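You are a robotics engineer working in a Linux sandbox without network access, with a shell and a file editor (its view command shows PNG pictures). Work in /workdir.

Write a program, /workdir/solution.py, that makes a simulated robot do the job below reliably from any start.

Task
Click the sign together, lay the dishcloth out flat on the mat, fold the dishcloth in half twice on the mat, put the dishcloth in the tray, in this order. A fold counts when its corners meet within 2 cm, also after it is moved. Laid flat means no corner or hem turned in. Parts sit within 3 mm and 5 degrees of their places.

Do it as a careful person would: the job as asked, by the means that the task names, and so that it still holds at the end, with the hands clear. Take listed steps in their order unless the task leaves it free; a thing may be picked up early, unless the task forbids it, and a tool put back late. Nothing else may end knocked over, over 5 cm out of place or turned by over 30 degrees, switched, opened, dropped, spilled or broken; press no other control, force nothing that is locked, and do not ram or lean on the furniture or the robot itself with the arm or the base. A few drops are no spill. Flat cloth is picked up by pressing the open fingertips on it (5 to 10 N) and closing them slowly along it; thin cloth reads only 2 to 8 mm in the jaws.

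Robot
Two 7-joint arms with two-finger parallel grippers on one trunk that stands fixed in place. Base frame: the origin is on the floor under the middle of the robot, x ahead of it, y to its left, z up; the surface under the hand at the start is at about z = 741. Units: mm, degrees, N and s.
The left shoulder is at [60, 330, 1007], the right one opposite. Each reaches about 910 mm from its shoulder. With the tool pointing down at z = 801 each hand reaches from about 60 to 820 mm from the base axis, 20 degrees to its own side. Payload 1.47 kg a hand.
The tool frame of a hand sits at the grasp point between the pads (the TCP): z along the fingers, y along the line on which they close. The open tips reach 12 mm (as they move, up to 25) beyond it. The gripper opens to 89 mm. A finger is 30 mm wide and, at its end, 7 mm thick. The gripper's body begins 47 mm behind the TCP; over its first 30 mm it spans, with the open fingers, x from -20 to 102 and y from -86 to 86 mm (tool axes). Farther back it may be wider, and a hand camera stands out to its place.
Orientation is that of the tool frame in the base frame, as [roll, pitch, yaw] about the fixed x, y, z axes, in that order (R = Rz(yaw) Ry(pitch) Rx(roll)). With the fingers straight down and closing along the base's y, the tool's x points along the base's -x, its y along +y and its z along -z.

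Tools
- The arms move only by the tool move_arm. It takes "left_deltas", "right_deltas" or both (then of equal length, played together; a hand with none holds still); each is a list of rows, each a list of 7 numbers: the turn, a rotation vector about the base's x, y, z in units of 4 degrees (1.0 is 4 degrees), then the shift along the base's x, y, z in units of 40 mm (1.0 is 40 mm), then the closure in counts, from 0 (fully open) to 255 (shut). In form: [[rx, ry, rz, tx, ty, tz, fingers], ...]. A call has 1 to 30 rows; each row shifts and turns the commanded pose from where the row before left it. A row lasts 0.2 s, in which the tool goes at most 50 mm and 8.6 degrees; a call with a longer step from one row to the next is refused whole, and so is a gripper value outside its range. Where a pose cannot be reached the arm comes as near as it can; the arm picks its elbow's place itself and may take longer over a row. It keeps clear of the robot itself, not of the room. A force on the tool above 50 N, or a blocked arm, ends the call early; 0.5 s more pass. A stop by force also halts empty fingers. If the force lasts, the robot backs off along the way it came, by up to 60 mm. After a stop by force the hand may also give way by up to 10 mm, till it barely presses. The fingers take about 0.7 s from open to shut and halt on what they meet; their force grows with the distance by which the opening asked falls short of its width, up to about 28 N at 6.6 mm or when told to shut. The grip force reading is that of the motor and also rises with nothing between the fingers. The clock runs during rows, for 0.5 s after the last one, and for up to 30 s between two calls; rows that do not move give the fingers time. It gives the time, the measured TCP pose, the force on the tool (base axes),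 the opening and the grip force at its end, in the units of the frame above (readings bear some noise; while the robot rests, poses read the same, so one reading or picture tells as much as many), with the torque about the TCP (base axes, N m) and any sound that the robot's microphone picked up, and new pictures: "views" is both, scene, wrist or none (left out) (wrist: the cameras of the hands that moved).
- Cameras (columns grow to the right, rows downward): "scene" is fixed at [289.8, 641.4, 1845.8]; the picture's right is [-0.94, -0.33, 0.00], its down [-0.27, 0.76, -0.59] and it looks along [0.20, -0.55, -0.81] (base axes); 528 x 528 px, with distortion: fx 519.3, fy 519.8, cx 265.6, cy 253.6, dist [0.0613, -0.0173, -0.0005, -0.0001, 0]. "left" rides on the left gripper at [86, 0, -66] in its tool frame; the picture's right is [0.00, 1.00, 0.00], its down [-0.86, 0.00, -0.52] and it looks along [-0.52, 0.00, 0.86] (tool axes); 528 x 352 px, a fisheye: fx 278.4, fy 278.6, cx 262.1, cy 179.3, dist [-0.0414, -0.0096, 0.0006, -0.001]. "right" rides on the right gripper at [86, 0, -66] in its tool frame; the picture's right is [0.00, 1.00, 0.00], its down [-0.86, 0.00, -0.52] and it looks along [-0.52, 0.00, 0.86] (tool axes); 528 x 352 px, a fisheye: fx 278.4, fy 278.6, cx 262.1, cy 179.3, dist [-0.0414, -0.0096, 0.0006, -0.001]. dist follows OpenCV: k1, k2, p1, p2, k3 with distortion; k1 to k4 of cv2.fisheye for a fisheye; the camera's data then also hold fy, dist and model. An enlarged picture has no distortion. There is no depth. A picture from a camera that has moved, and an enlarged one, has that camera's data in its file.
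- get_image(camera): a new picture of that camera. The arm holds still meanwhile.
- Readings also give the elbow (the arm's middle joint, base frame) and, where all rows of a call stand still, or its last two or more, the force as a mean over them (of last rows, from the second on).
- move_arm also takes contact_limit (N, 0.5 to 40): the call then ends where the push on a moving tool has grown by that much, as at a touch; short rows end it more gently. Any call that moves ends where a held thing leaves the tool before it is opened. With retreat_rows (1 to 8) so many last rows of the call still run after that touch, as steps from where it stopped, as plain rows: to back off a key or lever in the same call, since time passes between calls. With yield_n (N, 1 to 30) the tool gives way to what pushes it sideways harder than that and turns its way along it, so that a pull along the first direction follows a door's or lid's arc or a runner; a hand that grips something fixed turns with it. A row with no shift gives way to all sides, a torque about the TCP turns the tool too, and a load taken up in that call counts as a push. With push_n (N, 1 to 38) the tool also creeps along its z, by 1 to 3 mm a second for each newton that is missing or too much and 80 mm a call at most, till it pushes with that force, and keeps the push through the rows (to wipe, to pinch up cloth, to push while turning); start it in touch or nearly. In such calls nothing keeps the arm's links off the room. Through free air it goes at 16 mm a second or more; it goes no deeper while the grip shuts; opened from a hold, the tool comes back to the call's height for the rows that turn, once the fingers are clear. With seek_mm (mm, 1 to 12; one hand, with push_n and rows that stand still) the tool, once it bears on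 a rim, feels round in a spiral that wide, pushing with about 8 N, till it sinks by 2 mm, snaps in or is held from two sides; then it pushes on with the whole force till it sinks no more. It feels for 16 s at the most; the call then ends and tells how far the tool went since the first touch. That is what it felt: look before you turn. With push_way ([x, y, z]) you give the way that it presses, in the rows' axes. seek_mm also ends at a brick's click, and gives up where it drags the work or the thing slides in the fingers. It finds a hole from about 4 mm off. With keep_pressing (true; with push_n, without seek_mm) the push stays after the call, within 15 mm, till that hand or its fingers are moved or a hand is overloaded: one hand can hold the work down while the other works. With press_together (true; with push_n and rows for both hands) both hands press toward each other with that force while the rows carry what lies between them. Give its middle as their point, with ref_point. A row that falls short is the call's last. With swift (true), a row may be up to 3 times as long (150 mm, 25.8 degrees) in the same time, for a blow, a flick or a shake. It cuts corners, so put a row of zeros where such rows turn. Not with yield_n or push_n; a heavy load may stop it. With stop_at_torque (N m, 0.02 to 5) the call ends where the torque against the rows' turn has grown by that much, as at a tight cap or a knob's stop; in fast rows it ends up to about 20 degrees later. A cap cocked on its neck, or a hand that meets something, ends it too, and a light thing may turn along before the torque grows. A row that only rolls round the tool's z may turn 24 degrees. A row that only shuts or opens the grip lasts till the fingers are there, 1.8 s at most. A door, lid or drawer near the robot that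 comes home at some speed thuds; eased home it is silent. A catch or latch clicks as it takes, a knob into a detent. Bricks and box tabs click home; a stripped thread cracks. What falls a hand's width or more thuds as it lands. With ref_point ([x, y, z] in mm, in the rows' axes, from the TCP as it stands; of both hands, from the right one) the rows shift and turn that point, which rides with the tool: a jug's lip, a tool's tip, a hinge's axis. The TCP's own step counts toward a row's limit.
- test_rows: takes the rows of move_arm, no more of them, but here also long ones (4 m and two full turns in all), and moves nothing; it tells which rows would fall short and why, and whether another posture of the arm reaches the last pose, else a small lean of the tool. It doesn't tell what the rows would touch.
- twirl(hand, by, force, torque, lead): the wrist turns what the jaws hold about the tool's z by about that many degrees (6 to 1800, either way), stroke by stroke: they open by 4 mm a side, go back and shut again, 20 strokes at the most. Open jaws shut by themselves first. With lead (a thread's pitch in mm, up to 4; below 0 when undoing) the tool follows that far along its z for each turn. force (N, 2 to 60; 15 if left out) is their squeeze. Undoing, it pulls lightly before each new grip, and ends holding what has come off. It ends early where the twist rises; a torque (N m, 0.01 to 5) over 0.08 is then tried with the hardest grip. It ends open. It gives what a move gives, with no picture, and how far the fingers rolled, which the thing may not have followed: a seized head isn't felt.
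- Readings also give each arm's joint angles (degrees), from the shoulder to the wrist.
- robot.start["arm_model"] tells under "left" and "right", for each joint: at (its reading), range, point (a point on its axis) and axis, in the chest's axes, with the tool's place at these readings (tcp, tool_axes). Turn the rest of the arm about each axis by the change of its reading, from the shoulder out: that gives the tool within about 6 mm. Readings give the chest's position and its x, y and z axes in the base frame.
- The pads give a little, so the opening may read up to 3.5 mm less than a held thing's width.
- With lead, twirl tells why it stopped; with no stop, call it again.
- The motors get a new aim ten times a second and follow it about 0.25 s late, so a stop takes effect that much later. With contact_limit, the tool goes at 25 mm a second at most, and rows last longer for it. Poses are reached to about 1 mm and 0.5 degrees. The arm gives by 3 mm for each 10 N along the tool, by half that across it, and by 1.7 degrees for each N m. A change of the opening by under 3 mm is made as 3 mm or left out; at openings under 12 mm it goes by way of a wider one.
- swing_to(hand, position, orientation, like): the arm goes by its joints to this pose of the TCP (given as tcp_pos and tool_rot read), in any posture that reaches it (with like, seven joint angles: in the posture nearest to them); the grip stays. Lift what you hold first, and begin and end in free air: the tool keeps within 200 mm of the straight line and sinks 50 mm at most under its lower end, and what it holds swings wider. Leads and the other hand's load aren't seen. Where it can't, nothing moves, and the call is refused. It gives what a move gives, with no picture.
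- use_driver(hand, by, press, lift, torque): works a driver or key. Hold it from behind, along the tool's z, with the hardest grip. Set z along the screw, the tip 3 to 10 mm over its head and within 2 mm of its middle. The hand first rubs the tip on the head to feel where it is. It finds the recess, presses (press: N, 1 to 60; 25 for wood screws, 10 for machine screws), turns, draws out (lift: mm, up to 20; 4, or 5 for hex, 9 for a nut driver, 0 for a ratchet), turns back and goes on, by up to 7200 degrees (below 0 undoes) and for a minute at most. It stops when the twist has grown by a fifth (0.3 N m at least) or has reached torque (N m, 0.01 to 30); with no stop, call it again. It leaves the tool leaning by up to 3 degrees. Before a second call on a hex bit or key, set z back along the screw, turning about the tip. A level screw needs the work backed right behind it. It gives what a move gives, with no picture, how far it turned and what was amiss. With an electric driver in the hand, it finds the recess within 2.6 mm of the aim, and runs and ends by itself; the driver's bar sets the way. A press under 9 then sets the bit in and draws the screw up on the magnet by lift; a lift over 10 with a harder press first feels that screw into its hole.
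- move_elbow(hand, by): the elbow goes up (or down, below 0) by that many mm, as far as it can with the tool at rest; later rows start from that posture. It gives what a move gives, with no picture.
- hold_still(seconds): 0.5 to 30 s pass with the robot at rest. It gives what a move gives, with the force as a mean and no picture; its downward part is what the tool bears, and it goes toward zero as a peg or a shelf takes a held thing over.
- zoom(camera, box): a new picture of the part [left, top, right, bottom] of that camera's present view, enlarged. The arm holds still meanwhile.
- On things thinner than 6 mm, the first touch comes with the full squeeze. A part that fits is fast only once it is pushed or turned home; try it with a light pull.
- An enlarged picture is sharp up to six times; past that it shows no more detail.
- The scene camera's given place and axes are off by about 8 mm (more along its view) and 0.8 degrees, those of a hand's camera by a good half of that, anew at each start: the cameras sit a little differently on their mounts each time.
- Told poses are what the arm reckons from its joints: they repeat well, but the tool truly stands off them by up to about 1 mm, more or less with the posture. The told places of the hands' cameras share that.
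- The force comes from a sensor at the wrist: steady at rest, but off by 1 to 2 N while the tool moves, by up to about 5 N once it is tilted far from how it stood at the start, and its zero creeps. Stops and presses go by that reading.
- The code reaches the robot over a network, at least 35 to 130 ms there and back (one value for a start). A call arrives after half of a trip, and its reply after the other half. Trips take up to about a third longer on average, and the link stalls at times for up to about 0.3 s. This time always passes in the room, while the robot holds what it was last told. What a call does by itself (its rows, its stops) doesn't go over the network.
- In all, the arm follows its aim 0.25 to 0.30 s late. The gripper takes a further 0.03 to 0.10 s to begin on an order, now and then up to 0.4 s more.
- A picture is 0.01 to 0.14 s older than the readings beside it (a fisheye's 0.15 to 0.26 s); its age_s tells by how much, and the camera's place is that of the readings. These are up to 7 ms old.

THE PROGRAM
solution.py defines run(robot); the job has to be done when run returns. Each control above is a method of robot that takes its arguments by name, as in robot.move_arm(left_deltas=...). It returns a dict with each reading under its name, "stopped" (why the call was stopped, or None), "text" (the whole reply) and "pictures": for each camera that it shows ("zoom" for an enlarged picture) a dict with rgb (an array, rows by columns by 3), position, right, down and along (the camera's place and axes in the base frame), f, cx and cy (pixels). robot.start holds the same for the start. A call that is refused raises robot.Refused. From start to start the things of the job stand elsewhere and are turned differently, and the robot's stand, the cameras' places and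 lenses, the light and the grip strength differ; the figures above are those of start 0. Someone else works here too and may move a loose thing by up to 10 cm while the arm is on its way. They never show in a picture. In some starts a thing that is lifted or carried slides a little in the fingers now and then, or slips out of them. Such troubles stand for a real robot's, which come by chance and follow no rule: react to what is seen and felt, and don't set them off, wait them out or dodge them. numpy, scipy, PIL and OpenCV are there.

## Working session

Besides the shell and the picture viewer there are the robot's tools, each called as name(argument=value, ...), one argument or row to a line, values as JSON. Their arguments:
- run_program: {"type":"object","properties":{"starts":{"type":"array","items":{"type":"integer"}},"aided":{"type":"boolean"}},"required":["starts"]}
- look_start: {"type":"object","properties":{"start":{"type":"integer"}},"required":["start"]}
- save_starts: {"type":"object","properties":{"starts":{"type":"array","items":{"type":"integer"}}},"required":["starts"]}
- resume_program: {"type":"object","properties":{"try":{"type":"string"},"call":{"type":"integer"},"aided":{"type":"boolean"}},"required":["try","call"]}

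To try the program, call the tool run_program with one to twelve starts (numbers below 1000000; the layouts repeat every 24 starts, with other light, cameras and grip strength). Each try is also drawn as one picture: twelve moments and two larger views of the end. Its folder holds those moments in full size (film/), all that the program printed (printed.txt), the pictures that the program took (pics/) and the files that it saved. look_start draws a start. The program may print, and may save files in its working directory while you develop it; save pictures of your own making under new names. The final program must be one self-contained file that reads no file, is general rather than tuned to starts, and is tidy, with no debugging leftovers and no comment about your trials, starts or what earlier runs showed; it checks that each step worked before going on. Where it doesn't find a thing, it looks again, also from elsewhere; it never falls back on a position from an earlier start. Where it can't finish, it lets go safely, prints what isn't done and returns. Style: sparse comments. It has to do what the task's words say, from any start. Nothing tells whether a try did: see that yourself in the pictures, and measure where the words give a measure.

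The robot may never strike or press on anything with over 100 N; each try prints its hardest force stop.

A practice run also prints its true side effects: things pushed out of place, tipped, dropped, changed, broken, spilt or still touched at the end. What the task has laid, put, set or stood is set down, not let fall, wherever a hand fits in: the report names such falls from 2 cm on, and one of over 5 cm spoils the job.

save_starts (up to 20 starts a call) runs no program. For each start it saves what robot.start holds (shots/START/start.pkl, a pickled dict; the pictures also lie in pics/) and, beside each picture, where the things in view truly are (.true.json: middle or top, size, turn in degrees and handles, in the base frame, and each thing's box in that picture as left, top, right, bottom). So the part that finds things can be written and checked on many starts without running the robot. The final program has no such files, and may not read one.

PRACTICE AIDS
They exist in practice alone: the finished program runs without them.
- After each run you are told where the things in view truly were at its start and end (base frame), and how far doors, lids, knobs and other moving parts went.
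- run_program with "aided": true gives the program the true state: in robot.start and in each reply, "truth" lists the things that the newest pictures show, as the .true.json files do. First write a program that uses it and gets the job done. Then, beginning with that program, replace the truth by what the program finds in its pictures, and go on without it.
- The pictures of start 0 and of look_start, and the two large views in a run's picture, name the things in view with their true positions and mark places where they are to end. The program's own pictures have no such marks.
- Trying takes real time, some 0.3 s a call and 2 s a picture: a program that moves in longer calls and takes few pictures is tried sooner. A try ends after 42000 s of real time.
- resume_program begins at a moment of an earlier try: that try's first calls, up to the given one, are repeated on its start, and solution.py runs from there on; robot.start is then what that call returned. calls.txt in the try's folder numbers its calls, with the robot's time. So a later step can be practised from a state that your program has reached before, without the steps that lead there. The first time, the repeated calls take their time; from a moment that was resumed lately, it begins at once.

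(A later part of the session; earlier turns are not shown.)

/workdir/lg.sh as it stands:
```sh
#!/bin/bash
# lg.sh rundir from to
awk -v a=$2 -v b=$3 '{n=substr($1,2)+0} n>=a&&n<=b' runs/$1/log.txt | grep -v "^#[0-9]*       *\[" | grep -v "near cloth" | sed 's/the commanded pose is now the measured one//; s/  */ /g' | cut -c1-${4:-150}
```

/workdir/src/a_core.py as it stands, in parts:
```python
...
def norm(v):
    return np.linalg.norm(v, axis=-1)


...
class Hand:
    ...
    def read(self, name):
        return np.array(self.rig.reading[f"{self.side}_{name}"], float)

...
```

```bash
cd /workdir; ./lg.sh 146_start78 474 545 170 | grep -v "meas.*sup 0.[0-4]" | grep -v hull; echo; ./lg.sh 146_start94 500 800 170 | grep -E "DRAG|HUNT|FAILED|foot|rec.*True" | grep -v "reach the cloth"; ls runs/146_start78/film; grep -E "^(48[0-9]|52[6-9]|53[0-9]) " runs/146_start78/calls.txt | tr '\n' ';'
```

```text
#475 meas m128 foot sup 0.63 [664.8 150.2 753.4] d [-0.2 -1.3 0.3] [-0. 0. 0.3]
#475 meas m144 clip sup 0.59 [749.8 148.5 757. ] d [ 3.1 -2.5 -1. ] [ 5.7 -1.6 -0.6]
#475 HUNTED clip 0.59 [750,148,757] [[7,100,-1],[97,-6,24],[24,-3,-97]]
#475 DRAG clip left 11.216047035971545 [750,148,757] [-43,-117,0] [[-51,-83,24],[-75,56,35],[-42,0,-91]]
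#488 rec m162 clip False [0.27 0.34 0.53 0.3 0.25 0.25] [707. 31. 757.]
#494 rec m168 clip False [0.57 0.34 0.57 0.31 0.26 0.28] [707. 31. 757.]
#500 rec m174 clip False [0.34 0.3 0.34 0.28 0.21 0.25] [707. 31. 757.]
#526 rec m180 clip True [0.67 0.67 0.67 1. 0.85 0.51] [740. 119. 746.]
#526 DRAG clip left 9.620455355333007 [740,119,746] [-43,-117,0] [[-88,-47,0],[-47,88,0],[0,0,-100]]
#536 rec m180 clip False [] [697. 1. 746.]
#539 rec m180 clip False [] [697. 1. 746.]
#542 rec m180 clip False [] [697. 1. 746.]

#524 HUNTED card 0.57 [705,102,751] [[-1,100,1],[-37,1,-93],[-93,-2,37]]
#525 DRAG card right 16.19796257678558 [705,102,751] [0,-125,0] [[-87,46,17],[49,82,30],[0,34,-94]]
#649 HUNTED card 0.75 [710,102,748] [[-3,100,4],[-25,3,-97],[-97,-3,25]]
#650 DRAG card right 17.511518786392962 [710,102,748] [-22,-123,0] [[-1,100,-2],[50,3,87],[87,0,-50]]
#710 rec m441 card True [0.34 0.35 0.31 0.62 0.66 0.4 ] [707. 72. 746.]
#710 DRAG card right 12.920712584592593 [707,72,746] [-43,-117,0] [[-93,34,12],[36,88,32],[0,34,-94]]
#767 rec m471 card True [0.32 0.31 0.31 0.61 0.64 0.55] [707. 70. 746.]
#767 DRAG card right 13.678166802484713 [707,70,746] [-62,-108,0] [[-92,36,13],[39,87,32],[0,34,-94]]
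#786 rec m483 card True [0.31 0.29 0.15 0.6 0.64 0.83] [695. 24. 736.]
#786 DRAG card left 7.588568469236979 [695,24,736] [-80,-96,0] [[-58,-77,27],[-69,64,32],[-42,0,-91]]
#793 FAILED stopped in row 4 (left hand): the force on the tool passed its limit at 58 N (the readings are from after the stop); < together approach slide fetch mount
#800 rec m489 card True [0.15 0.15 0.43 0.78 0.75 0.55] [696. 15. 741.]
#800 DRAG card right 7.12391951342706 [696,15,741] [-96,-80,0] [[-71,66,24],[70,67,24],[0,34,-94]]
00_0s.png
01_46s.png
02_84s.png
03_150s.png
04_209s.png
05_292s.png
06_389s.png
07_517s.png
08_649s.png
09_779s.png
10_880s.png
11_944s.png
480 745.5 s move_arm;481 747.1 s move_arm;482 750.4 s move_arm;483 752.2 s move_arm;484 753.7 s move_arm;485 757.7 s swing_to;486 759.1 s hold_still;487 759.2 s get_image;488 759.6 s zoom;489 760.9 s swing_to;526 813.6 s zoom;527 816.8 s move_arm;528 820.7 s swing_to;529 822.3 s move_arm;530 823.9 s move_arm;531 827.2 s move_arm;532 829.0 s move_arm;533 830.5 s move_arm;534 833.7 s swing_to;535 835.1 s hold_still;536 835.2 s get_image;537 838.0 s swing_to;538 839.4 s hold_still;539 839.5 s get_image;
```

```bash
cd /workdir; python - <<'E'
import glob,re,numpy as np
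rows=[]
for f in sorted(glob.glob('runs/14[56]_start*/log.txt')):
    L=open(f).read().split('\n')
    for i,l in enumerate(L):
        m=re.search(r'DRAG (\w+) (\w+) \S+ (\[\S+\]) (\[\S+\]) (\[\S+\])',l)
        if not m: continue
        p,d,R=[np.array(eval(m[k]),float) for k in (3,4,5)]
        for l2 in L[i+1:]:
            if 'force on the tool' in l2: q=None; break
            n=re.search(r'rec m\d+ %s True \[.*?\] \[(.*?)\]'%m[1],l2) or re.search(r'HUNTED %s \S+ \[(.*?)\]'%m[1],l2)
            if n: q=np.array(list(map(float,n[1].replace(',',' ').split()))); break
        else: q=None
        if q is None: continue
        R/=100; u=d/np.linalg.norm(d)
        rows.append((m[1],f[5:16],'z%d'%p[2],'plan %d got %d'%(np.linalg.norm(d),(q-p)@u),'pitch %d roll %d'%(np.degrees(np.arcsin(R[2,0])),np.degrees(np.arcsin(R[2,1]))),'push' if R[:,2]@u>.15 else 'pull' if R[:,2]@u<-.15 else 'side', p[:2]))
for r in sorted(rows,key=lambda r:r[0]): print(*r)
E
```

```text
card 145_start78 z740 plan 124 got 22 pitch 0 roll 0 side [667.  45.]
card 145_start80 z778 plan 124 got 5 pitch -45 roll 0 pull [693. 134.]
card 146_start79 z860 plan 125 got 92 pitch 0 roll 0 side [609.  49.]
card 146_start80 z740 plan 45 got 42 pitch -24 roll 0 pull [706. 190.]
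card 146_start80 z741 plan 124 got 14 pitch -24 roll 0 side [664. 192.]
card 146_start82 z782 plan 125 got 0 pitch 0 roll 0 side [701.  47.]
card 146_start82 z783 plan 125 got 38 pitch 0 roll 0 side [701.  47.]
card 146_start82 z746 plan 44 got 36 pitch -24 roll -43 push [770.  77.]
card 146_start82 z746 plan 124 got -1 pitch 60 roll 9 pull [750.  44.]
card 146_start82 z741 plan 124 got 0 pitch 60 roll 9 pull [751.  45.]
card 146_start82 z741 plan 124 got 0 pitch 60 roll 9 pull [752.  45.]
card 146_start82 z741 plan 124 got 1 pitch 60 roll 9 pull [752.  44.]
card 146_start82 z746 plan 124 got -3 pitch 60 roll 0 pull [752.  42.]
card 146_start82 z736 plan 124 got 0 pitch 45 roll 0 pull [755.  45.]
card 146_start94 z751 plan 125 got 0 pitch 0 roll 19 pull [705. 102.]
card 146_start94 z748 plan 124 got 30 pitch 60 roll 0 pull [710. 102.]
card 146_start94 z746 plan 124 got 1 pitch 0 roll 19 pull [707.  72.]
card 146_start94 z746 plan 124 got 45 pitch 0 roll 19 pull [707.  70.]
card 146_start94 z741 plan 124 got 36 pitch 0 roll 19 pull [696.  15.]
card 146_start94 z746 plan 124 got 7 pitch 0 roll 0 side [723. -46.]
card 146_start94 z746 plan 124 got 81 pitch 0 roll 0 side [721. -56.]
card 146_start94 z741 plan 124 got 48 pitch 0 roll 0 side [ 692. -110.]
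clip 146_start76 z746 plan 125 got 74 pitch 0 roll 34 pull [717. -20.]
clip 146_start76 z751 plan 125 got 107 pitch 0 roll 0 side [718. -94.]
clip 146_start78 z757 plan 124 got 30 pitch -24 roll 0 pull [750. 148.]
clip 146_start80 z746 plan 125 got 116 pitch -45 roll 0 pull [725.  92.]
frame 145_start75 z755 plan 44 got 27 pitch -45 roll 0 pull [713. -46.]
frame 145_start75 z745 plan 44 got 29 pitch 24 roll 0 pull [716. -18.]
frame 145_start75 z745 plan 124 got 1 pitch 0 roll 0 side [715.  13.]
frame 145_start75 z750 plan 124 got 42 pitch 0 roll 0 side [711.  24.]
frame 145_start76 z750 plan 45 got 45 pitch 24 roll 0 pull [715.  -7.]
frame 145_start79 z745 plan 125 got 120 pitch -45 roll 0 pull [646.  53.]
frame 146_start80 z750 plan 124 got 48 pitch 0 roll 0 side [664. 235.]
frame 146_start82 z750 plan 44 got 47 pitch 24 roll 18 push [785.  69.]
frame 146_start82 z745 plan 124 got 128 pitch 0 roll 0 side [516.  59.]
frame 146_start83 z750 plan 124 got 125 pitch 0 roll 0 side [735. 149.]
frame 146_start94 z760 plan 124 got 113 pitch 0 roll 0 side [726. 108.]
post 145_start73 z748 plan 85 got -2 pitch -24 roll -43 pull [ 855. -558.]
post 145_start75 z749 plan 124 got 60 pitch 0 roll 0 side [ 657. -143.]
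post 145_start76 z749 plan 85 got 81 pitch -24 roll 0 pull [743. 123.]
post 145_start80 z744 plan 124 got 123 pitch 0 roll 0 side [442. -40.]
post 146_start73 z750 plan 44 got -14 pitch 0 roll -34 side [ 857. -578.]
post 146_start73 z748 plan 85 got -481 pitch -24 roll -43 pull [ 868. -565.]
```

```bash
cd /workdir && wc -l src/*.py && cat fin.sh mk.sh
```

```text
   416 src/a_core.py
    81 src/b_view.py
   124 src/c_fit.py
   254 src/d_parts.py
   145 src/dbg.py
   455 src/e_chart.py
   156 src/f_plan.py
   411 src/g_sign.py
   244 src/h_cloth.py
   206 src/i_fold.py
    88 src/j_main.py
  2580 total
#!/bin/bash
# final build: src without dbg lines, CFG inlined
cd /workdir; python3 - <<'P'
import glob,re
s=''.join(open(f).read() for f in sorted(glob.glob('src/[a-z]_*.py')))
s=''.join(l for l in s.splitlines(True) if not l.rstrip().endswith('#dbg'))
CFG=eval(re.search(r"CFG=(dict\(.*\))",open('src/dbg.py').read())[1])
s=re.sub(r"CFG\['(\w+)'\]",lambda m:repr(CFG[m[1]]),s)
open('solution.py','w').write(s)
P
python3 -m pyflakes solution.py 2>/dev/null; grep -nE "dbg|CFG|report\(" solution.py
#!/bin/bash
cd /workdir; cat src/[a-z]_*.py src/dbg.py dev/$1.py > solution.py
```

```bash
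cd /workdir && cat src/e_chart.py src/d_parts.py
```

```text
# ---------------------------------------------------------------- finding things

# Ranges of log R/G, log B/G and log G, each less the table's own.
SHADES = {
    "table": ((-0.09, 0.06), (-0.10, 0.20), (-1.2, 0.5)),
    "mat": ((0.04, 0.135), (-0.32, -0.19), (-0.3, 0.5)),
    "tray": ((-0.14, 0.15), (-0.45, -0.15), (0.42, 2)),
    "paper": ((0.11, 0.25), (-0.30, -0.12), (0.05, 2)),
    "black": ((0.08, 0.26), (-0.25, -0.09), (-1.5, -0.1)),
    "steel": ((0.09, 0.24), (-0.225, -0.08), (0.0, 2)),
    "grey": ((0.08, 0.26), (-0.25, -0.08), (-1.7, 0.5)),
    "red": ((0.62, 3), (-0.45, 0.05), (-1.5, 0.3)),
    "yellow": ((0.1, 0.55), (-3, -0.58), (-1, 2)),
    "brown": ((0.27, 0.62), (-0.95, -0.37), (-0.9, 0.6)),
    "cloth": ((0.145, 3), (-0.37, -0.19), (-1.3, 2)),
}
CELL = 2.0
KIT = ((Foot, 1), (Card, 1), (Clip, 1), (Frame, 1), (Post, 2))
OUTLOOKS = {"left": ((430, 400), (640, 420), (640, 140)), "right": ((640, -60), (640, -350), (440, -130))}


def shades(view):
    """The picture's colours less those of the table, which is the bluest large thing in it.

    Burnt-out white is taken for cloth next to red stripes, and for the tray or paper elsewhere.
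    """
    rgb = cv2.GaussianBlur(view.rgb, (0, 0), 0.9)
    r, g, b = np.log(rgb + 4).transpose(2, 0, 1)
    colours = np.stack([r - g, b - g, g], -1)
    lit = colours[g > np.percentile(g, 90) - 1.3]
    blueness = lit[:, 1] - lit[:, 0]
    mode = np.percentile(blueness, 96)
    for _ in range(3):
        mode = np.median(blueness[np.abs(blueness - mode) < 0.08])
    colours -= np.median(lit[np.abs(blueness - mode) < 0.08], 0)
    burnt = (rgb.max(-1) > 243) & (rgb.min(-1) > 180)
    striped = cv2.dilate(np.uint8(colours[..., 0] > 0.35), np.ones((31, 31)))[burnt]
    colours[burnt] = np.where(striped[:, None], (0.27, -0.27, 1), (0.13, -0.27, 1))
    return colours


def matches(colours, shade):
    low, high = np.transpose(SHADES[shade])
    return ((colours > low) & (colours < high)).all(-1)


def grown(mask, mm):
    """The mask grown by so many millimetres, or shrunk if below zero."""
    if mm < 0:
        return ~grown(~mask, -mm)
    return cv2.distanceTransform(np.uint8(~mask), cv2.DIST_L2, 5) <= mm / CELL


def largest(mask):
    _, labels, stats, _ = cv2.connectedComponentsWithStats(np.uint8(mask))
    return labels == 1 + stats[1:, 4].argmax() if len(stats) > 1 else mask


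def footprint(pieces, half):
    mask = np.zeros((2 * half + 1, 2 * half + 1), np.uint8)
    for piece in pieces:
        cv2.fillConvexPoly(mask, cv2.convexHull(np.int32((piece[:, 1::-1] / CELL + half) * 16)), 1, shift=4)
    return mask > 0


def share(layer, mask):
    """The mean of a layer under a mask, for each place of the mask."""
    return cv2.filter2D(layer, -1, np.float32(mask) / mask.sum(), borderType=cv2.BORDER_CONSTANT)


class Chart:
    """The table seen from above, put together from wide pictures."""

    def __init__(self, views, low=(130, -720), high=(1030, 800)):
        self.views = views
        self.grid = np.stack(np.meshgrid(*(np.arange(a, a + (b - a) // (4 * CELL) * 4 * CELL - 1, CELL) for a, b in zip(low[:2], high[:2])), indexing="ij"), -1)
        self.colours = [shades(view) for view in views]
        self.free = [~own_hand(view, 5 if view.mount.any() else 16) & (colours[..., 2] > -1.7)
                     for view, colours in zip(views, self.colours)]

    def cover(self, pieces, margin=5):
        """Leaves out whatever these pieces account for."""
        self.free = [free & ~stencil(view, pieces, margin) for view, free in zip(self.views, self.free)]

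    def layer(self, shade, z):
        """For each cell at this height, how far the pictures show this shade there; steep views count most."""
        coarse = cv2.resize(self.grid, None, fx=0.25, fy=0.25)
        points = np.dstack([coarse, np.full(coarse.shape[:2], z)])
        shown, seen = 0, 0.02
        for view, colours, free in zip(self.views, self.colours, self.free):
            pixels, weight = (cv2.resize(np.float32(values), self.grid.shape[1::-1])
                              for values in (view.project(points), unit(view.origin - points)[..., 2] ** 6))
            both = cv2.remap(np.float32(np.dstack([matches(colours, shade) & free, free])), pixels, None, cv2.INTER_LINEAR)
            shown, seen = shown + both[..., 0] * weight, seen + both[..., 1] * weight
        return shown / seen

    def best(self, score, yaws):
        """The best value, place and yaw of a map that is made for each yaw."""
        found = []
        for yaw in yaws:
            values = score(turn(Z, yaw))
            cell = np.unravel_index(values.argmax(), values.shape)
            found.append((values[cell], at(self.grid[cell], TABLE), yaw))
        return max(found, key=lambda way: way[0])

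    def slab(self, evidence, size, yaws):
        piece = block((-size[0] / 2, size[0] / 2), (-size[1] / 2, size[1] / 2), (0,))

        def score(R):
            return share(evidence, footprint([piece @ R.T], int(norm(piece[0]) / CELL) + 2))

        return self.best(score, self.best(score, yaws)[2] + np.arange(-2, 2.1, 0.5))

    def find(self, kind, allowed, disturbed):
        """Score and pose for each way in which such a part may lie, the likeliest first."""
        found = [(self.spot(kind, R, allowed), handicap) for R, handicap in kind.lies if disturbed or kind is not Card or not handicap]
        return [way[0] for way in sorted(found, key=lambda way: way[1] - way[0][0])]

    def spot(self, kind, R, allowed):
        """Score and pose of the likeliest part of this kind that lies in orientation R, at any yaw."""
        model = kind(Z * 0, R)
        pieces = placed(model.solid, -model.centre, R)
        floor, top, raised = np.vstack(pieces)[:, 2].min(), np.vstack(pieces)[:, 2].max(), kind.raised * model.upright
        cuts = [(self.layer(kind.shade, round(TABLE + raised + (top - floor) * level)),
                 [piece * kind.core for piece in pieces if piece[:, 2].min() <= floor + (top - floor) * level <= piece[:, 2].max()])
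                for level in kind.levels]
        clutter = 0.5 * self.layer("cloth", 741) + self.layer("brown", 750) if kind is Post else 0

        def score(spin):
            masks = [footprint(placed(cut, 0, spin), 44) for _, cut in cuts]
            around = grown(masks[0], 20) & ~grown(masks[0], 10)
            inside = np.mean([share(layer, mask) for (layer, _), mask in zip(cuts, masks)], 0)
            return (inside - share(0.7 * cuts[0][0] + clutter, around)) * allowed

        value, p, yaw = self.best(score, range(0, 360 if kind is Frame else 180, 10))
        return value, (p + Z * (raised - floor) - turn(Z, yaw) @ model.centre, turn(Z, yaw) @ R)


def look_over(rig, shift=0):
    """Wide pictures of the whole table, each with the camera that took it."""
    views = {}
    for hand in rig.hands:
        hand.other.park()
        hand.grip(89)
        for place in OUTLOOKS[hand.side]:
            place = at(place, TABLE) + shift * Y - abs(shift) * X
            R = tool(0 if place[0] > 560 else hand.outward(place), 31)
            hand.go(hand.eye.pose(place, R, 390), R)
            views[hand.eye.wide()] = hand.eye
    return views


def find_furniture(rig, chart):
    """Places the table's edges, the mat, the leaflet and the carton."""
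    table, paper = chart.layer("table", 741), chart.layer("paper", 741)
    rig.low, rig.high = np.percentile(chart.grid[grown(grown(table > 0.5, -8), 8)], (0.05, 99.95), axis=0)
    sure, p, yaw = chart.slab(chart.layer("mat", 741) - table, (330, 460), range(-16, 17, 4))
    rig.mat = at(p, MAT), yaw

    def foot_line(R):
        bands = ([block((0, 24), (-210, 210), (0,))], [block((-20, 0), (-210, 210), (0,))],
                 [block((0, 24), (212 * s, 240 * s), (0,)) for s in (1, -1)])
        return sum(share(layer, footprint(placed(band, 0, R), 130)) for layer, band in zip((paper, table, table / 2), bands))

    upright, p, yaw = chart.best(foot_line, range(-40, 41, 2))
    if sure < 0.5 or upright < 1.5:
        raise Failed("the mat and the leaflet are not in sight")
    R = turn(Z, yaw)
    rig.fixtures = {"leaflet": [Box(p + R @ (96 + 46 * s, 0, 133), R @ turn(Y, -19 * s), (12, 424, 284)) for s in (-1, 1)]}
    brown = largest(grown(grown(chart.layer("brown", 810) > 0.5, -25), 25))
    if brown.any():
        middle, size, yaw = cv2.minAreaRect(np.float32(chart.grid[brown]))
        rig.fixtures["carton"] = [Box(at(middle, TABLE + 58), turn(Z, yaw), (*np.maximum(np.add(size, 30), 200), 116))]


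def walls(tray):
    return [Box(tray.centre + tray.R[:, axis] * sign * (tray.half[axis] - inset), tray.R @ turn((Y, -X)[axis], sign * lean),
                np.where(np.arange(3) == axis, 6, (*(2 * tray.half[:2]), 64 / cos(lean))))
            for axis, inset, lean in ((0, 33, 45), (1, 22, 32)) for sign in (1, -1)]


def find_tray(rig, chart):
    evidence = chart.layer("tray", 803) - chart.layer("table", 803) - chart.layer("mat", 803)
    evidence -= chart.grid[..., 1] > rig.mat[0][1] - 150
    sure, p, yaw = chart.slab(evidence, (406, 274), range(-90, 90, 4))
    dbg2('tray sure %.2f' % sure, p, yaw)  #dbg
    if sure < 0.3:
        raise Failed("the tray is not in sight")
    rig.tray = Box(p + Z * 32, turn(Z, yaw), (412, 280, 64))
    rig.fixtures["tray"] = walls(rig.tray)


def mask_known(rig, chart, sought=None):
    """Covers all that is known in the pictures and returns the cells in which a part could be."""
    lettering = Box(rig.mat[0] - heading(rig.mat[1]) * 141, turn(Z, rig.mat[1]), (16, 120, 1))
    floor = Box(at(rig.tray.centre, TABLE), rig.tray.R, (290, 200, 1))
    for view, free in zip(chart.views, chart.free):
        ground = view.onto(np.indices(view.size).T, TABLE)[..., :2]
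        free &= ((ground > rig.low + 10) & (ground < rig.high - 10)).all(-1)
    for box in itertools.chain([lettering, floor], *(boxes for name, boxes in rig.fixtures.items()
                                                     if name != "block" or type(sought) is not Card)):
        chart.cover([box.lattice()], 4)
    for part in rig.parts:
        if not part.stands_on(sought):
            chart.cover(part.pieces(), 2)
    allowed = ((chart.grid > rig.low + 25) & (chart.grid < rig.high - 25)).all(-1)
    return allowed & (rig.fixtures["leaflet"][0].distance(np.dstack([chart.grid, np.full(allowed.shape, TABLE)])) > 4)


def find_parts(rig, views):
    """Adds the parts that are not accounted for, leaving out places where a closer look has shown nothing."""
    chart = Chart(views, rig.low, rig.high)
    free = mask_known(rig, chart) * np.clip(1.25 - norm(chart.grid - rig.mat[0][:2]) / 1500, 0, 1)
    for kind, count in KIT:
        allowed = free.copy()
        for part in rig.doubted:
            allowed *= (norm(chart.grid - part.centre[:2]) > 30) | (type(part) is not kind)
        for _ in range(count - len(rig.all(kind))):
            sure, pose = chart.find(kind, allowed, rig.disturbed)[0]
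            if sure > 0.33:
                rig.parts.append(kind(*pose))
                chart.cover(rig.parts[-1].pieces(), 6)


def settle_on(rig, part, views, reach):
    """Fits a part that rests on the table; returns the share of its outline that the pictures confirm."""
    lean, rise = 3 if type(part) is Card and part.in_block else 0, 0.3 if views[0].mount.any() else 5
    return measure(rig, part, views, (reach, reach, rise), (lean, 0, reach),
                   [r for r in (12, 8, 5, 3, 2, 1, 0.6) if r <= 1.5 * reach], turn(Z, bearing(part.R[:, 0])))


def recognise(rig, part, eye):
    """Searches for the part around its last place and measures it."""
    kind, before = type(part), part.pose
    chart = Chart([eye.wide()], part.centre - 170, part.centre + 170)
    nearness = np.clip(1.1 - norm(chart.grid - part.centre[:2]) / 400, 0, 1)
    found = chart.find(kind, mask_known(rig, chart, part) * nearness, rig.disturbed)
    if found[0][0] < 0.25:
        return False
    sightings = [kind(p, R @ turn(Z, 180) if kind is Foot and R[:, 0] @ part.R[:, 0] < 0 else R)
                 for sure, (p, R) in found[:None if rig.disturbed else 1] if sure > 0.25]
    view, fits = eye.zoom(sightings[0].centre, 170), []
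    for guess in (guess for sighting in sightings for guess in sighting.guesses()):
        part.place(*guess)
        fits.append((settle_on(rig, part, [view], 6) - 0.17 * (kind is Post and part.upright), part.pose))
    support, pose = max(fits, key=lambda way: way[0])
    part.confirmed = support > 0.63
    part.place(*(pose if part.confirmed else before))
    if part.confirmed:
        part.read(view)
        chart.cover(part.pieces(), 3)
        cloth = grown(grown(chart.layer("cloth", TABLE + 5) > 0.5, -6), 6)
        part.touches_cloth = (cloth & (norm(chart.grid - part.centre[:2]) < 30)).sum() > 10
        dbg2('near cloth', part.name, np.min(norm(chart.grid - part.centre[:2])[cloth], initial=200).round(), part.touches_cloth)  #dbg
        if kind is Card and part.in_block:
            rig.fixtures["block"] = [Box(at(part.p, TABLE + 10), turn(Z, bearing(part.R[:, 0])), (76, 28, 20))]
    return part.confirmed


def inspect(rig, part):
    """Looks at a part from close by, from several places if need be; tells whether it is there."""
    hands = sorted((hand for hand in rig.hands if not hand.held), key=lambda hand: norm(part.p - hand.chain.shoulder))
    tried = []
    for hand in hands:
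        spots = hand.eye.vantages(part.centre, hand.outward(part.p) + np.arange(-70, 71, 35), (20, 35, 50, 65), (250,), alone=True)

        def drawback(spot):
            camera = spot[0] + spot[1] @ hand.eye.place
            ray = unit(part.centre - camera)
            hidden = np.any([box.hides(camera, part.pieces()[0], 4) for box in neighbours(rig, part)], 0).mean()
            askance = abs(abs(ray @ part.R[:, 1]) - part.facing) * (abs(part.R[2, 1]) < 0.5)
            return (spot[3] + 8 * (1 + ray[2]) + 12 * askance + 15 * hidden
                    + sum(max(0, 40 - norm(turn_between(R, spot[1]))) for R in tried) / 4)

        for _ in range(min(len(spots), 3 - len(tried))):
            spot = min(spots, key=drawback)
            tried.append(spot[1])
            hand.other.park()
            hand.grip(89)
            hand.go(*spot[:3])
            if recognise(rig, part, hand.eye):
                return True
    return False


def take_stock(rig, views, kinds):
    """Finds parts in the wide pictures and keeps those of these kinds only if a closer look bears them out."""
    for _ in range(4):
        find_parts(rig, views)
        wrong = [part for kind in kinds for part in rig.all(kind) if not (part.host or part.confirmed or inspect(rig, part))]
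        rig.doubted += wrong
        rig.parts = [part for part in rig.parts if part not in wrong]
        if not wrong:
            return


def votes(rig, kind, view):
    """What each pixel says for or against a part of this kind along its ray.

    What known things hide does not count against it, and a ground that may have its shade counts less for it.
< truncated lines 303-400 >
...ooks from several sides for a part that rests at this place in whatever way; adds and returns it if it is there."""
    (wides, zooms), foot, fits = circle(rig, centre), rig.all(Foot)[0], []
    if KEEP_HUNT: pickle.dump(dict(kind=kind.__name__, centre=centre, expected=[q.pose for q in expected], views=[[({**v.picture, 'rgb': cv2.imencode('.png', v.picture['rgb'])[1]}, v.p, v.R, v.width, v.mount) for v in vs] for vs in (wides, zooms)]), open('hunt%d.pkl' % len(LOG), 'wb')); keep(rig, 'huntstate%d.pkl' % len(LOG))  #dbg
    if not wides:
        return None
    if expected:
        settle_on(rig, foot, zooms, 4)
    for sighting in (*expected, *Hull(rig, kind, wides, centre - 90, centre + 90, 2.5).likeliest(3)):
        for part in (kind(*guess) for guess in sighting.guesses()[:None if kind is Post else 1]):
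            rig.parts.append(part)
            fits.append((measure(rig, part, zooms, (4, 4, 4), (5, 5, 5)), rig.parts.pop()))
    support, part = max(fits, key=lambda way: way[0], default=(0, None))
    if support < 0.55:
        return None
    part.read(max(zooms, key=lambda view: abs(view.axes[2] @ part.R[:, 1])))
    part.confirmed = True
    rig.parts.append(part)
    dbg('HUNTED', part.name, round(support, 2), fmt(part.centre), fmt(part.R.T * 100))  #dbg
    return part


def hunt(rig, kind, views):
    """Searches the table for a part that has come to rest in some odd way, leaning or lying on other things."""
    table = Hull(rig, kind, views, rig.low, rig.high, 5)
    for _ in range(3):
        rough = table.likeliest(1)
        if not rough or examine(rig, kind, rough[0].centre):
            return
        table.values[norm(table.grid - rough[0].centre) < 45] = -1


def survey(rig):
    """Charts the table and calibrates both cameras on the sign's foot."""
    views = {}
    for shift in (0, 60, -60):
        views.update(look_over(rig, shift))
        try:
            chart = Chart(list(views))
            find_furniture(rig, chart)
            find_tray(rig, chart)
            take_stock(rig, list(views), [Foot])
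            for foot, hand in itertools.product(rig.all(Foot), rig.hands):
                if not hand.eye.calibrated:
                    calibrate(hand, foot)
        except Failed as why:
            print(f"Looking again: {why}.")
        if all(hand.eye.calibrated for hand in rig.hands):
            break
        rig.parts, rig.doubted = [], []
    else:
        raise Failed("the things on the table were not found")
    chart = Chart([view.mounted(eye.mount) for view, eye in views.items()])
    find_furniture(rig, chart)
    find_tray(rig, chart)
    rig.parts = rig.all(Foot)
    take_stock(rig, chart.views, [kind for kind, _ in KIT])


# ---------------------------------------------------------------- the parts of the sign

def tint(weights):
    """A likeness made of weighted sums of the logarithms of red, green and blue."""
    return lambda view: np.log(cv2.GaussianBlur(view.rgb, (0, 0), 0.7) + 4) @ np.float32(weights)


def gleam(view):
    """Steel differs from the ground in hue and is lighter than its own shadow; its highlights are cut off."""
    light = tint((0.4, 0.3, 0.3))(view)
    ground = np.log(cv2.medianBlur(np.uint8(view.rgb @ (0.4, 0.3, 0.3)), 151) + 4.0)
    return np.dstack([HUE(view), 0.95 * np.minimum(light - ground, 0.12)])


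Grip = collections.namedtuple("Grip", "take hold width firm drawback")
WARM, RED, YELLOW, DARK = map(tint, ((1, 0, -1), (1, -1, 0), (0, 1, -1), (1, 0, -1.7)))
SOOTY = tint(((1, 3.5), (0, -3.5), (-1.7, 0)))
HUE = tint(np.kron(((1.5, 0.75), (0, -1.5), (-1.5, 0.75)), (1, -1)))
ANY = tint(np.kron(((0.3, 1, 0.5), (0.3, 0, -1), (0.3, -1, 0.5)), (1, -1)))


class Part:
    """Its own x runs along it and its z points up in the finished sign; the origin is in the middle of its underside."""

    solid, handles, spins = [], [], (0, 180)
    travel, resists, takes, slack = 11, 6, 37, 0
    shade, levels, core, lies, raised, facing = "black", (0.4,), 1, [(np.eye(3), 0)], 0, 0
    lettering = ()

    def __init__(self, p, R):
        self.holder, self.host, self.local = None, None, (np.array(p, float), R)
        self.confirmed, self.touches_cloth, self.fallen, self.fumbled, self.missed = False, False, False, 0, 0

    @property
    def pose(self):
        carrier = self.holder or self.host
        return self.local if carrier is None else (carrier.p + carrier.R @ self.local[0], carrier.R @ self.local[1])

    def place(self, p, R, holder=None, host=None):
        self.holder, self.host = holder, host
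        carrier = holder or host
        self.local = (p, R) if carrier is None else (carrier.R.T @ (p - carrier.p), carrier.R.T @ R)

    p = property(lambda self: self.pose[0])
    R = property(lambda self: self.pose[1])
    height = property(lambda self: max(piece[:, 2].max() for piece in self.solid))
    centre = property(lambda self: self.p + self.R[:, 2] * self.height / 2)
    crown = height
    upright = property(lambda self: self.R[2, 2] > 0.8)
    name = property(lambda self: type(self).__name__.lower())

    def stands_on(self, other):
        return self is other or (self.host is not None and self.host.stands_on(other))

    def pieces(self):
        return placed(self.solid, *self.pose)

    def boxes(self):
        return boxed(self.solid, *self.pose)

    def balls(self):
        balls = np.vstack([balls_in(piece.min(0) - 1, piece.max(0) + 1, 6) for piece in self.solid])
        return np.c_[balls[:, :3] @ self.local[1].T + self.local[0], balls[:, 3]]

    def marrow(self):
        """Points well inside it, in its own frame and about its centre."""
        boxes = boxed(self.solid, -Z * self.height / 2, np.eye(3))
        return np.vstack([Box(box.centre, box.R, np.maximum(1.4 * box.half, 2 * box.half - 5)).lattice()[::5] for box in boxes])

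    def look(self):
        """The pieces whose outline shows in a picture, and the likeness that shows it."""
        return self.solid, DARK

    def guesses(self):
        """The poses that a rough sighting leaves open."""
        return [(self.p + self.R @ shift, self.R) for shift in (0 * Y, 5 * Y, -5 * Y)]

    def read(self, view):
        """The outline of a toppled part leaves open where its top is; the lettering settles that."""
        side = unit(view.origin - self.centre) @ self.R[:, 1]
        if self.lettering and abs(self.R[2, 2]) < 0.95 and abs(side) > 0.4:
            band = block(range(-18, 19), (np.sign(side) * self.solid[0][:, 1].max(),), self.lettering)
            bands = np.array([band, band * (1, 1, -1) + Z * self.height])
            lettered, blank = sample(self.look()[1](view), view.project(bands @ self.R.T + self.p)).std(1)
            if lettered < blank:
                self.place(2 * self.centre - self.p, self.R @ turn(Y, 180))

    def rests(self, spot):
        """Poses in which it can be put aside."""
        return [(spot, turn(Z, yaw)) for yaw in range(0, 360, 30)]

    def shifts(self, spot):
        """Poses in which a toppled part lies with its top toward the robot, so that a hand can stand it up."""
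        spins = [turn(Z, yaw - bearing(self.R[:, 2])) for yaw in range(135, 226, 15) if abs(self.R[2, 2]) < 0.5]
        return [(at(spot, self.centre[2] + 1) + spin @ (self.p - self.centre), spin @ self.R) for spin in spins]

    def stances(self):
        """The orientations that it may take on as the fingers close, each with its drawback."""
        return [(self.R, 0.0)]

    def leans(self):
        return range(-60, 61, 10)

    def grips(self):
        p, R = self.pose
        floor = min(piece[:, 2].min() for piece in self.pieces())
        grips = []
        for (middle, size, firm), (stance, drawback), axis in itertools.product(self.handles, self.stances(), range(3)):
            width = size[axis]
            if abs(stance[2, axis]) > 0.75 or width > 80:
                continue
            for y, lean in itertools.product((stance[:, axis], -stance[:, axis]), self.leans()):
                z = turn(y, lean) @ unit(y * y[2] - Z)
                axes = np.stack([np.cross(y, z), y, z], 1)
                tips = p + stance @ middle + 10 * z
                lowest = tips[2] - 15 * abs(axes[2, 0]) - (width / 2 + 12) * abs(y[2])
                tcp = tips + Z * max(0, floor + 1.3 - lowest) - tip(width) * z
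                awkward = drawback + (width > 40) + 2 * (not firm) + (lean / 45) ** 2 * (self.name != "post")
                grips.append(Grip((R.T @ (tcp - p), R.T @ axes), (stance.T @ (tcp - p), stance.T @ axes),
                                  width, firm and width < 40, awkward))
        return grips


class Foot(Part):
    solid = [block((-55, 55), (-27.5, 27.5), (0, 14)), *(barrel([(4.4, 14), (4.4, 25)], x) for x in (-32, 32))]
    face = np.vstack([block((d - 55, 55 - d), (d - 27.5, 27.5 - d), (z,)) for d, z in ((0.25, 11.3), (0.9, 13), (3, 14))])

    def look(self):
        return [self.face], WARM


class Post(Part):
    """Polished: only what faces up shows, for the rest mirrors the table."""

    solid = [barrel([(9, 0), (9, 60)]), barrel([(4.4, 60), (4.4, 68.5), (3, 71)])]
    handles = [((0, 0, 35), (18, 18, 71), True), ((0, 0, 14), (18, 18, 99), False), ((0, 0, 52), (18, 18, 99), False)]
    spins, shade, levels, core, lies = range(0, 360, 20), "steel", (0.8,), (0.85, 0.65, 1), [(turn(Y, 90), 0), (np.eye(3), 0.3)]
    slack = property(lambda self: 0 if self.upright else 0.6)

    def look(self):
        if self.upright:
            return self.solid, ANY
        up = self.R[2]
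        side = unit(np.cross(up, Z))
        arc = [s * side * across + up * height for across, height in ((7.4, 3), (6.4, 6.4), (3.4, 8.3)) for s in (1, -1)]
        return [np.array([q * scale + Z * z for q in arc for z in ends]) for scale, ends in ((1, (0, 60)), (0.55, (60, 70.5)))], gleam

    def guesses(self):
        ways = [self.R] if self.upright else [self.R, self.R @ turn(Y, 180)]
        return [(self.centre - R[:, 2] * back, R) for R in ways for back in ((35.5,) if self.upright else (18, 27, 36, 45))]

    def rests(self, spot):
        return [(spot + Z * 9 - heading(yaw) * 35, turn(Z, yaw) @ turn(Y, 90)) for yaw in range(0, 360, 30)]

    def stances(self):
        if self.upright:
            return [(self.R @ turn(Z, spin), 0.0) for spin in range(0, 90, 15)]
        lying = turn(Z, bearing(self.R[:, 2])) @ turn(Y, np.degrees(np.arccos(self.R[2, 2])))
        return [(lying @ turn(Z, spin), (spin / 9) ** 2) for spin in (-14, -7, 0, 7, 14)]

    def leans(self):
        return (-70, -55, 55, 70) if self.upright else (-35, -20, 0, 20, 35)


class Frame(Part):
    solid = [block((-46.7, 46.7), (-9.8, 9.8), (0, 17)), *(block((38 * s, 47 * s), (-4.4, 4.4), (17, 55.5)) for s in (1, -1))]
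    handles = [((0, 0, 8.5), (94, 20, 17), True), *(((x, 0, 42), (9, 99, 99), False) for x in (42.5, -42.5))]
    crown, levels, lies = 17, (0.28, 0.6), [(np.eye(3), 0), (turn(X, 90), 0.15)]

    def look(self):
        return self.solid, DARK if self.holder or self.host or self.R[2, 2] > 0.9 else SOOTY


class Card(Part):
    solid, travel, resists, takes = [block((-42, 42), (-0.8, 0.8), (0, 60))], 39, 22, 10
    handles, lettering = [((0, 0, 49), (84, 2, 99), True)], range(5, 14)
    shade, levels, lies, raised, facing = "yellow", (0.3, 0.6, 0.9), [(np.eye(3), 0), (turn(X, 90), 0.15)], 8, 0.5
    flat = property(lambda self: abs(self.R[2, 1]) > 0.99)
    in_block = property(lambda self: self.R[2, 2] > 0.98 and not (self.holder or self.host))

    def look(self):
        return [block((-42, 42), (-0.7, 0.7), (13 * self.in_block, 60))], YELLOW

    def rests(self, spot):
        return []

    def stances(self):
        if not self.in_block:
            return [(self.R, 0.0)]
        return [(turn(Z, bearing(self.R[:, 0])) @ turn(X, lean), (lean / 4) ** 2) for lean in (-6, -3, 0, 3, 6)]


class Clip(Part):
    solid, travel, resists = [block((-34.8, 34.8), (-5.9, 5.9), (0, 29.7))], 10, 9.5
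    handles, lettering = [((0, 0, 18), (70, 12, 99), True), ((0, 0, 15), (99, 99, 30), False)], range(21, 26)
    shade, levels, lies = "red", (0.5, 0.9), [(np.eye(3), 0), (turn(X, 90), 0.15)]

    def look(self):
        return self.solid, RED


def neighbours(rig, part):
    return [box for other in rig.parts if other is not part for box in other.boxes()] + rig.fixtures.get("block", []) + rig.fixtures["tray"]


def screens(rig, part):
    """What may stand between a camera and this part."""
    return neighbours(rig, part) + [box for hand in rig.hands for box in boxed(fingers(hand.width) + PALM, hand.p, hand.R)]


def measure(rig, part, views, shift, twist, reaches=(8, 5, 3, 2, 1, 0.6), axes=np.eye(3)):
    """Fits the part and all on it to the pictures; it may shift and twist by about so much along the given axes."""
    (p, R), pivot, sights = part.pose, part.centre, []
    for member in (other for other in rig.parts if other.stands_on(part)):
        pieces, likeness = member.look()
        local = [(piece - pivot) @ axes for piece in placed(pieces, *member.pose)]
        sights += [(view, likeness(view), screens(rig, member), local) for view in views]
    p1, R1, support = fit(sights, pivot, axes, np.maximum([*shift, *twist], 0.01), reaches, part.slack)
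    if support > 0.35:
        part.place(p1 + R1 @ axes.T @ (p - pivot), R1 @ axes.T @ R, part.holder, part.host)
    return support


def calibrate(hand, foot):
    """Finds how the camera really sits on the hand, from views of the foot's top."""
    eye, p, R = hand.eye, at(foot.p, TABLE), foot.R
    hand.other.park()
    spots = eye.vantages(p, hand.outward(p) + np.arange(-90, 91, 30), (15, 35, 55), (215, 260))
    chosen = sorted(spots, key=lambda spot: spot[3])[:1]
    for _ in range(min(6, len(spots) - 1)):
        chosen.append(max(spots, key=lambda spot: min(norm(turn_between(spot[1], other[1])) for other in chosen) - spot[3]))
    seen = []
    for spot in sorted(chosen, key=lambda spot: spot[2][6]):
        hand.go(*spot[:3])
        view = eye.zoom(p, 165)
        p1, R1, support = fit([(view, WARM(view), screens(hand.rig, foot), [foot.face])], p, R,
                              (8, 8, 8, 2, 2, 3), (16, 12, 8, 5, 3, 2, 1, 0.6, 0.4), spacing=2)
        if support > 0.6:
            seen.append((view, view.project(foot.face @ R1.T + p1)))
    if len(seen) < 4:
        raise Failed("the foot is not where it was seen")

    def misses(v):
        face = foot.face @ (turn(Z, v[9]) @ R).T + p + v[6:9]
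        return np.ravel([(view.mounted(v[:6]).project(face) - corners) * norm(p - view.origin) / view.focal[0]
                         for view, corners in seen])

    v = least_squares(lambda v: np.r_[misses(v) / 0.4, v[:3] / 4, v[3:6] / 0.4, v[8] / 0.5], np.zeros(10), loss="soft_l1").x
    if misses(v).std() > 0.8:
        raise Failed("the views of the foot do not agree")
    eye.mount, eye.calibrated = v[:6], True
    foot.place(at(p + v[6:9], TABLE), turn(Z, v[9]) @ R)
```

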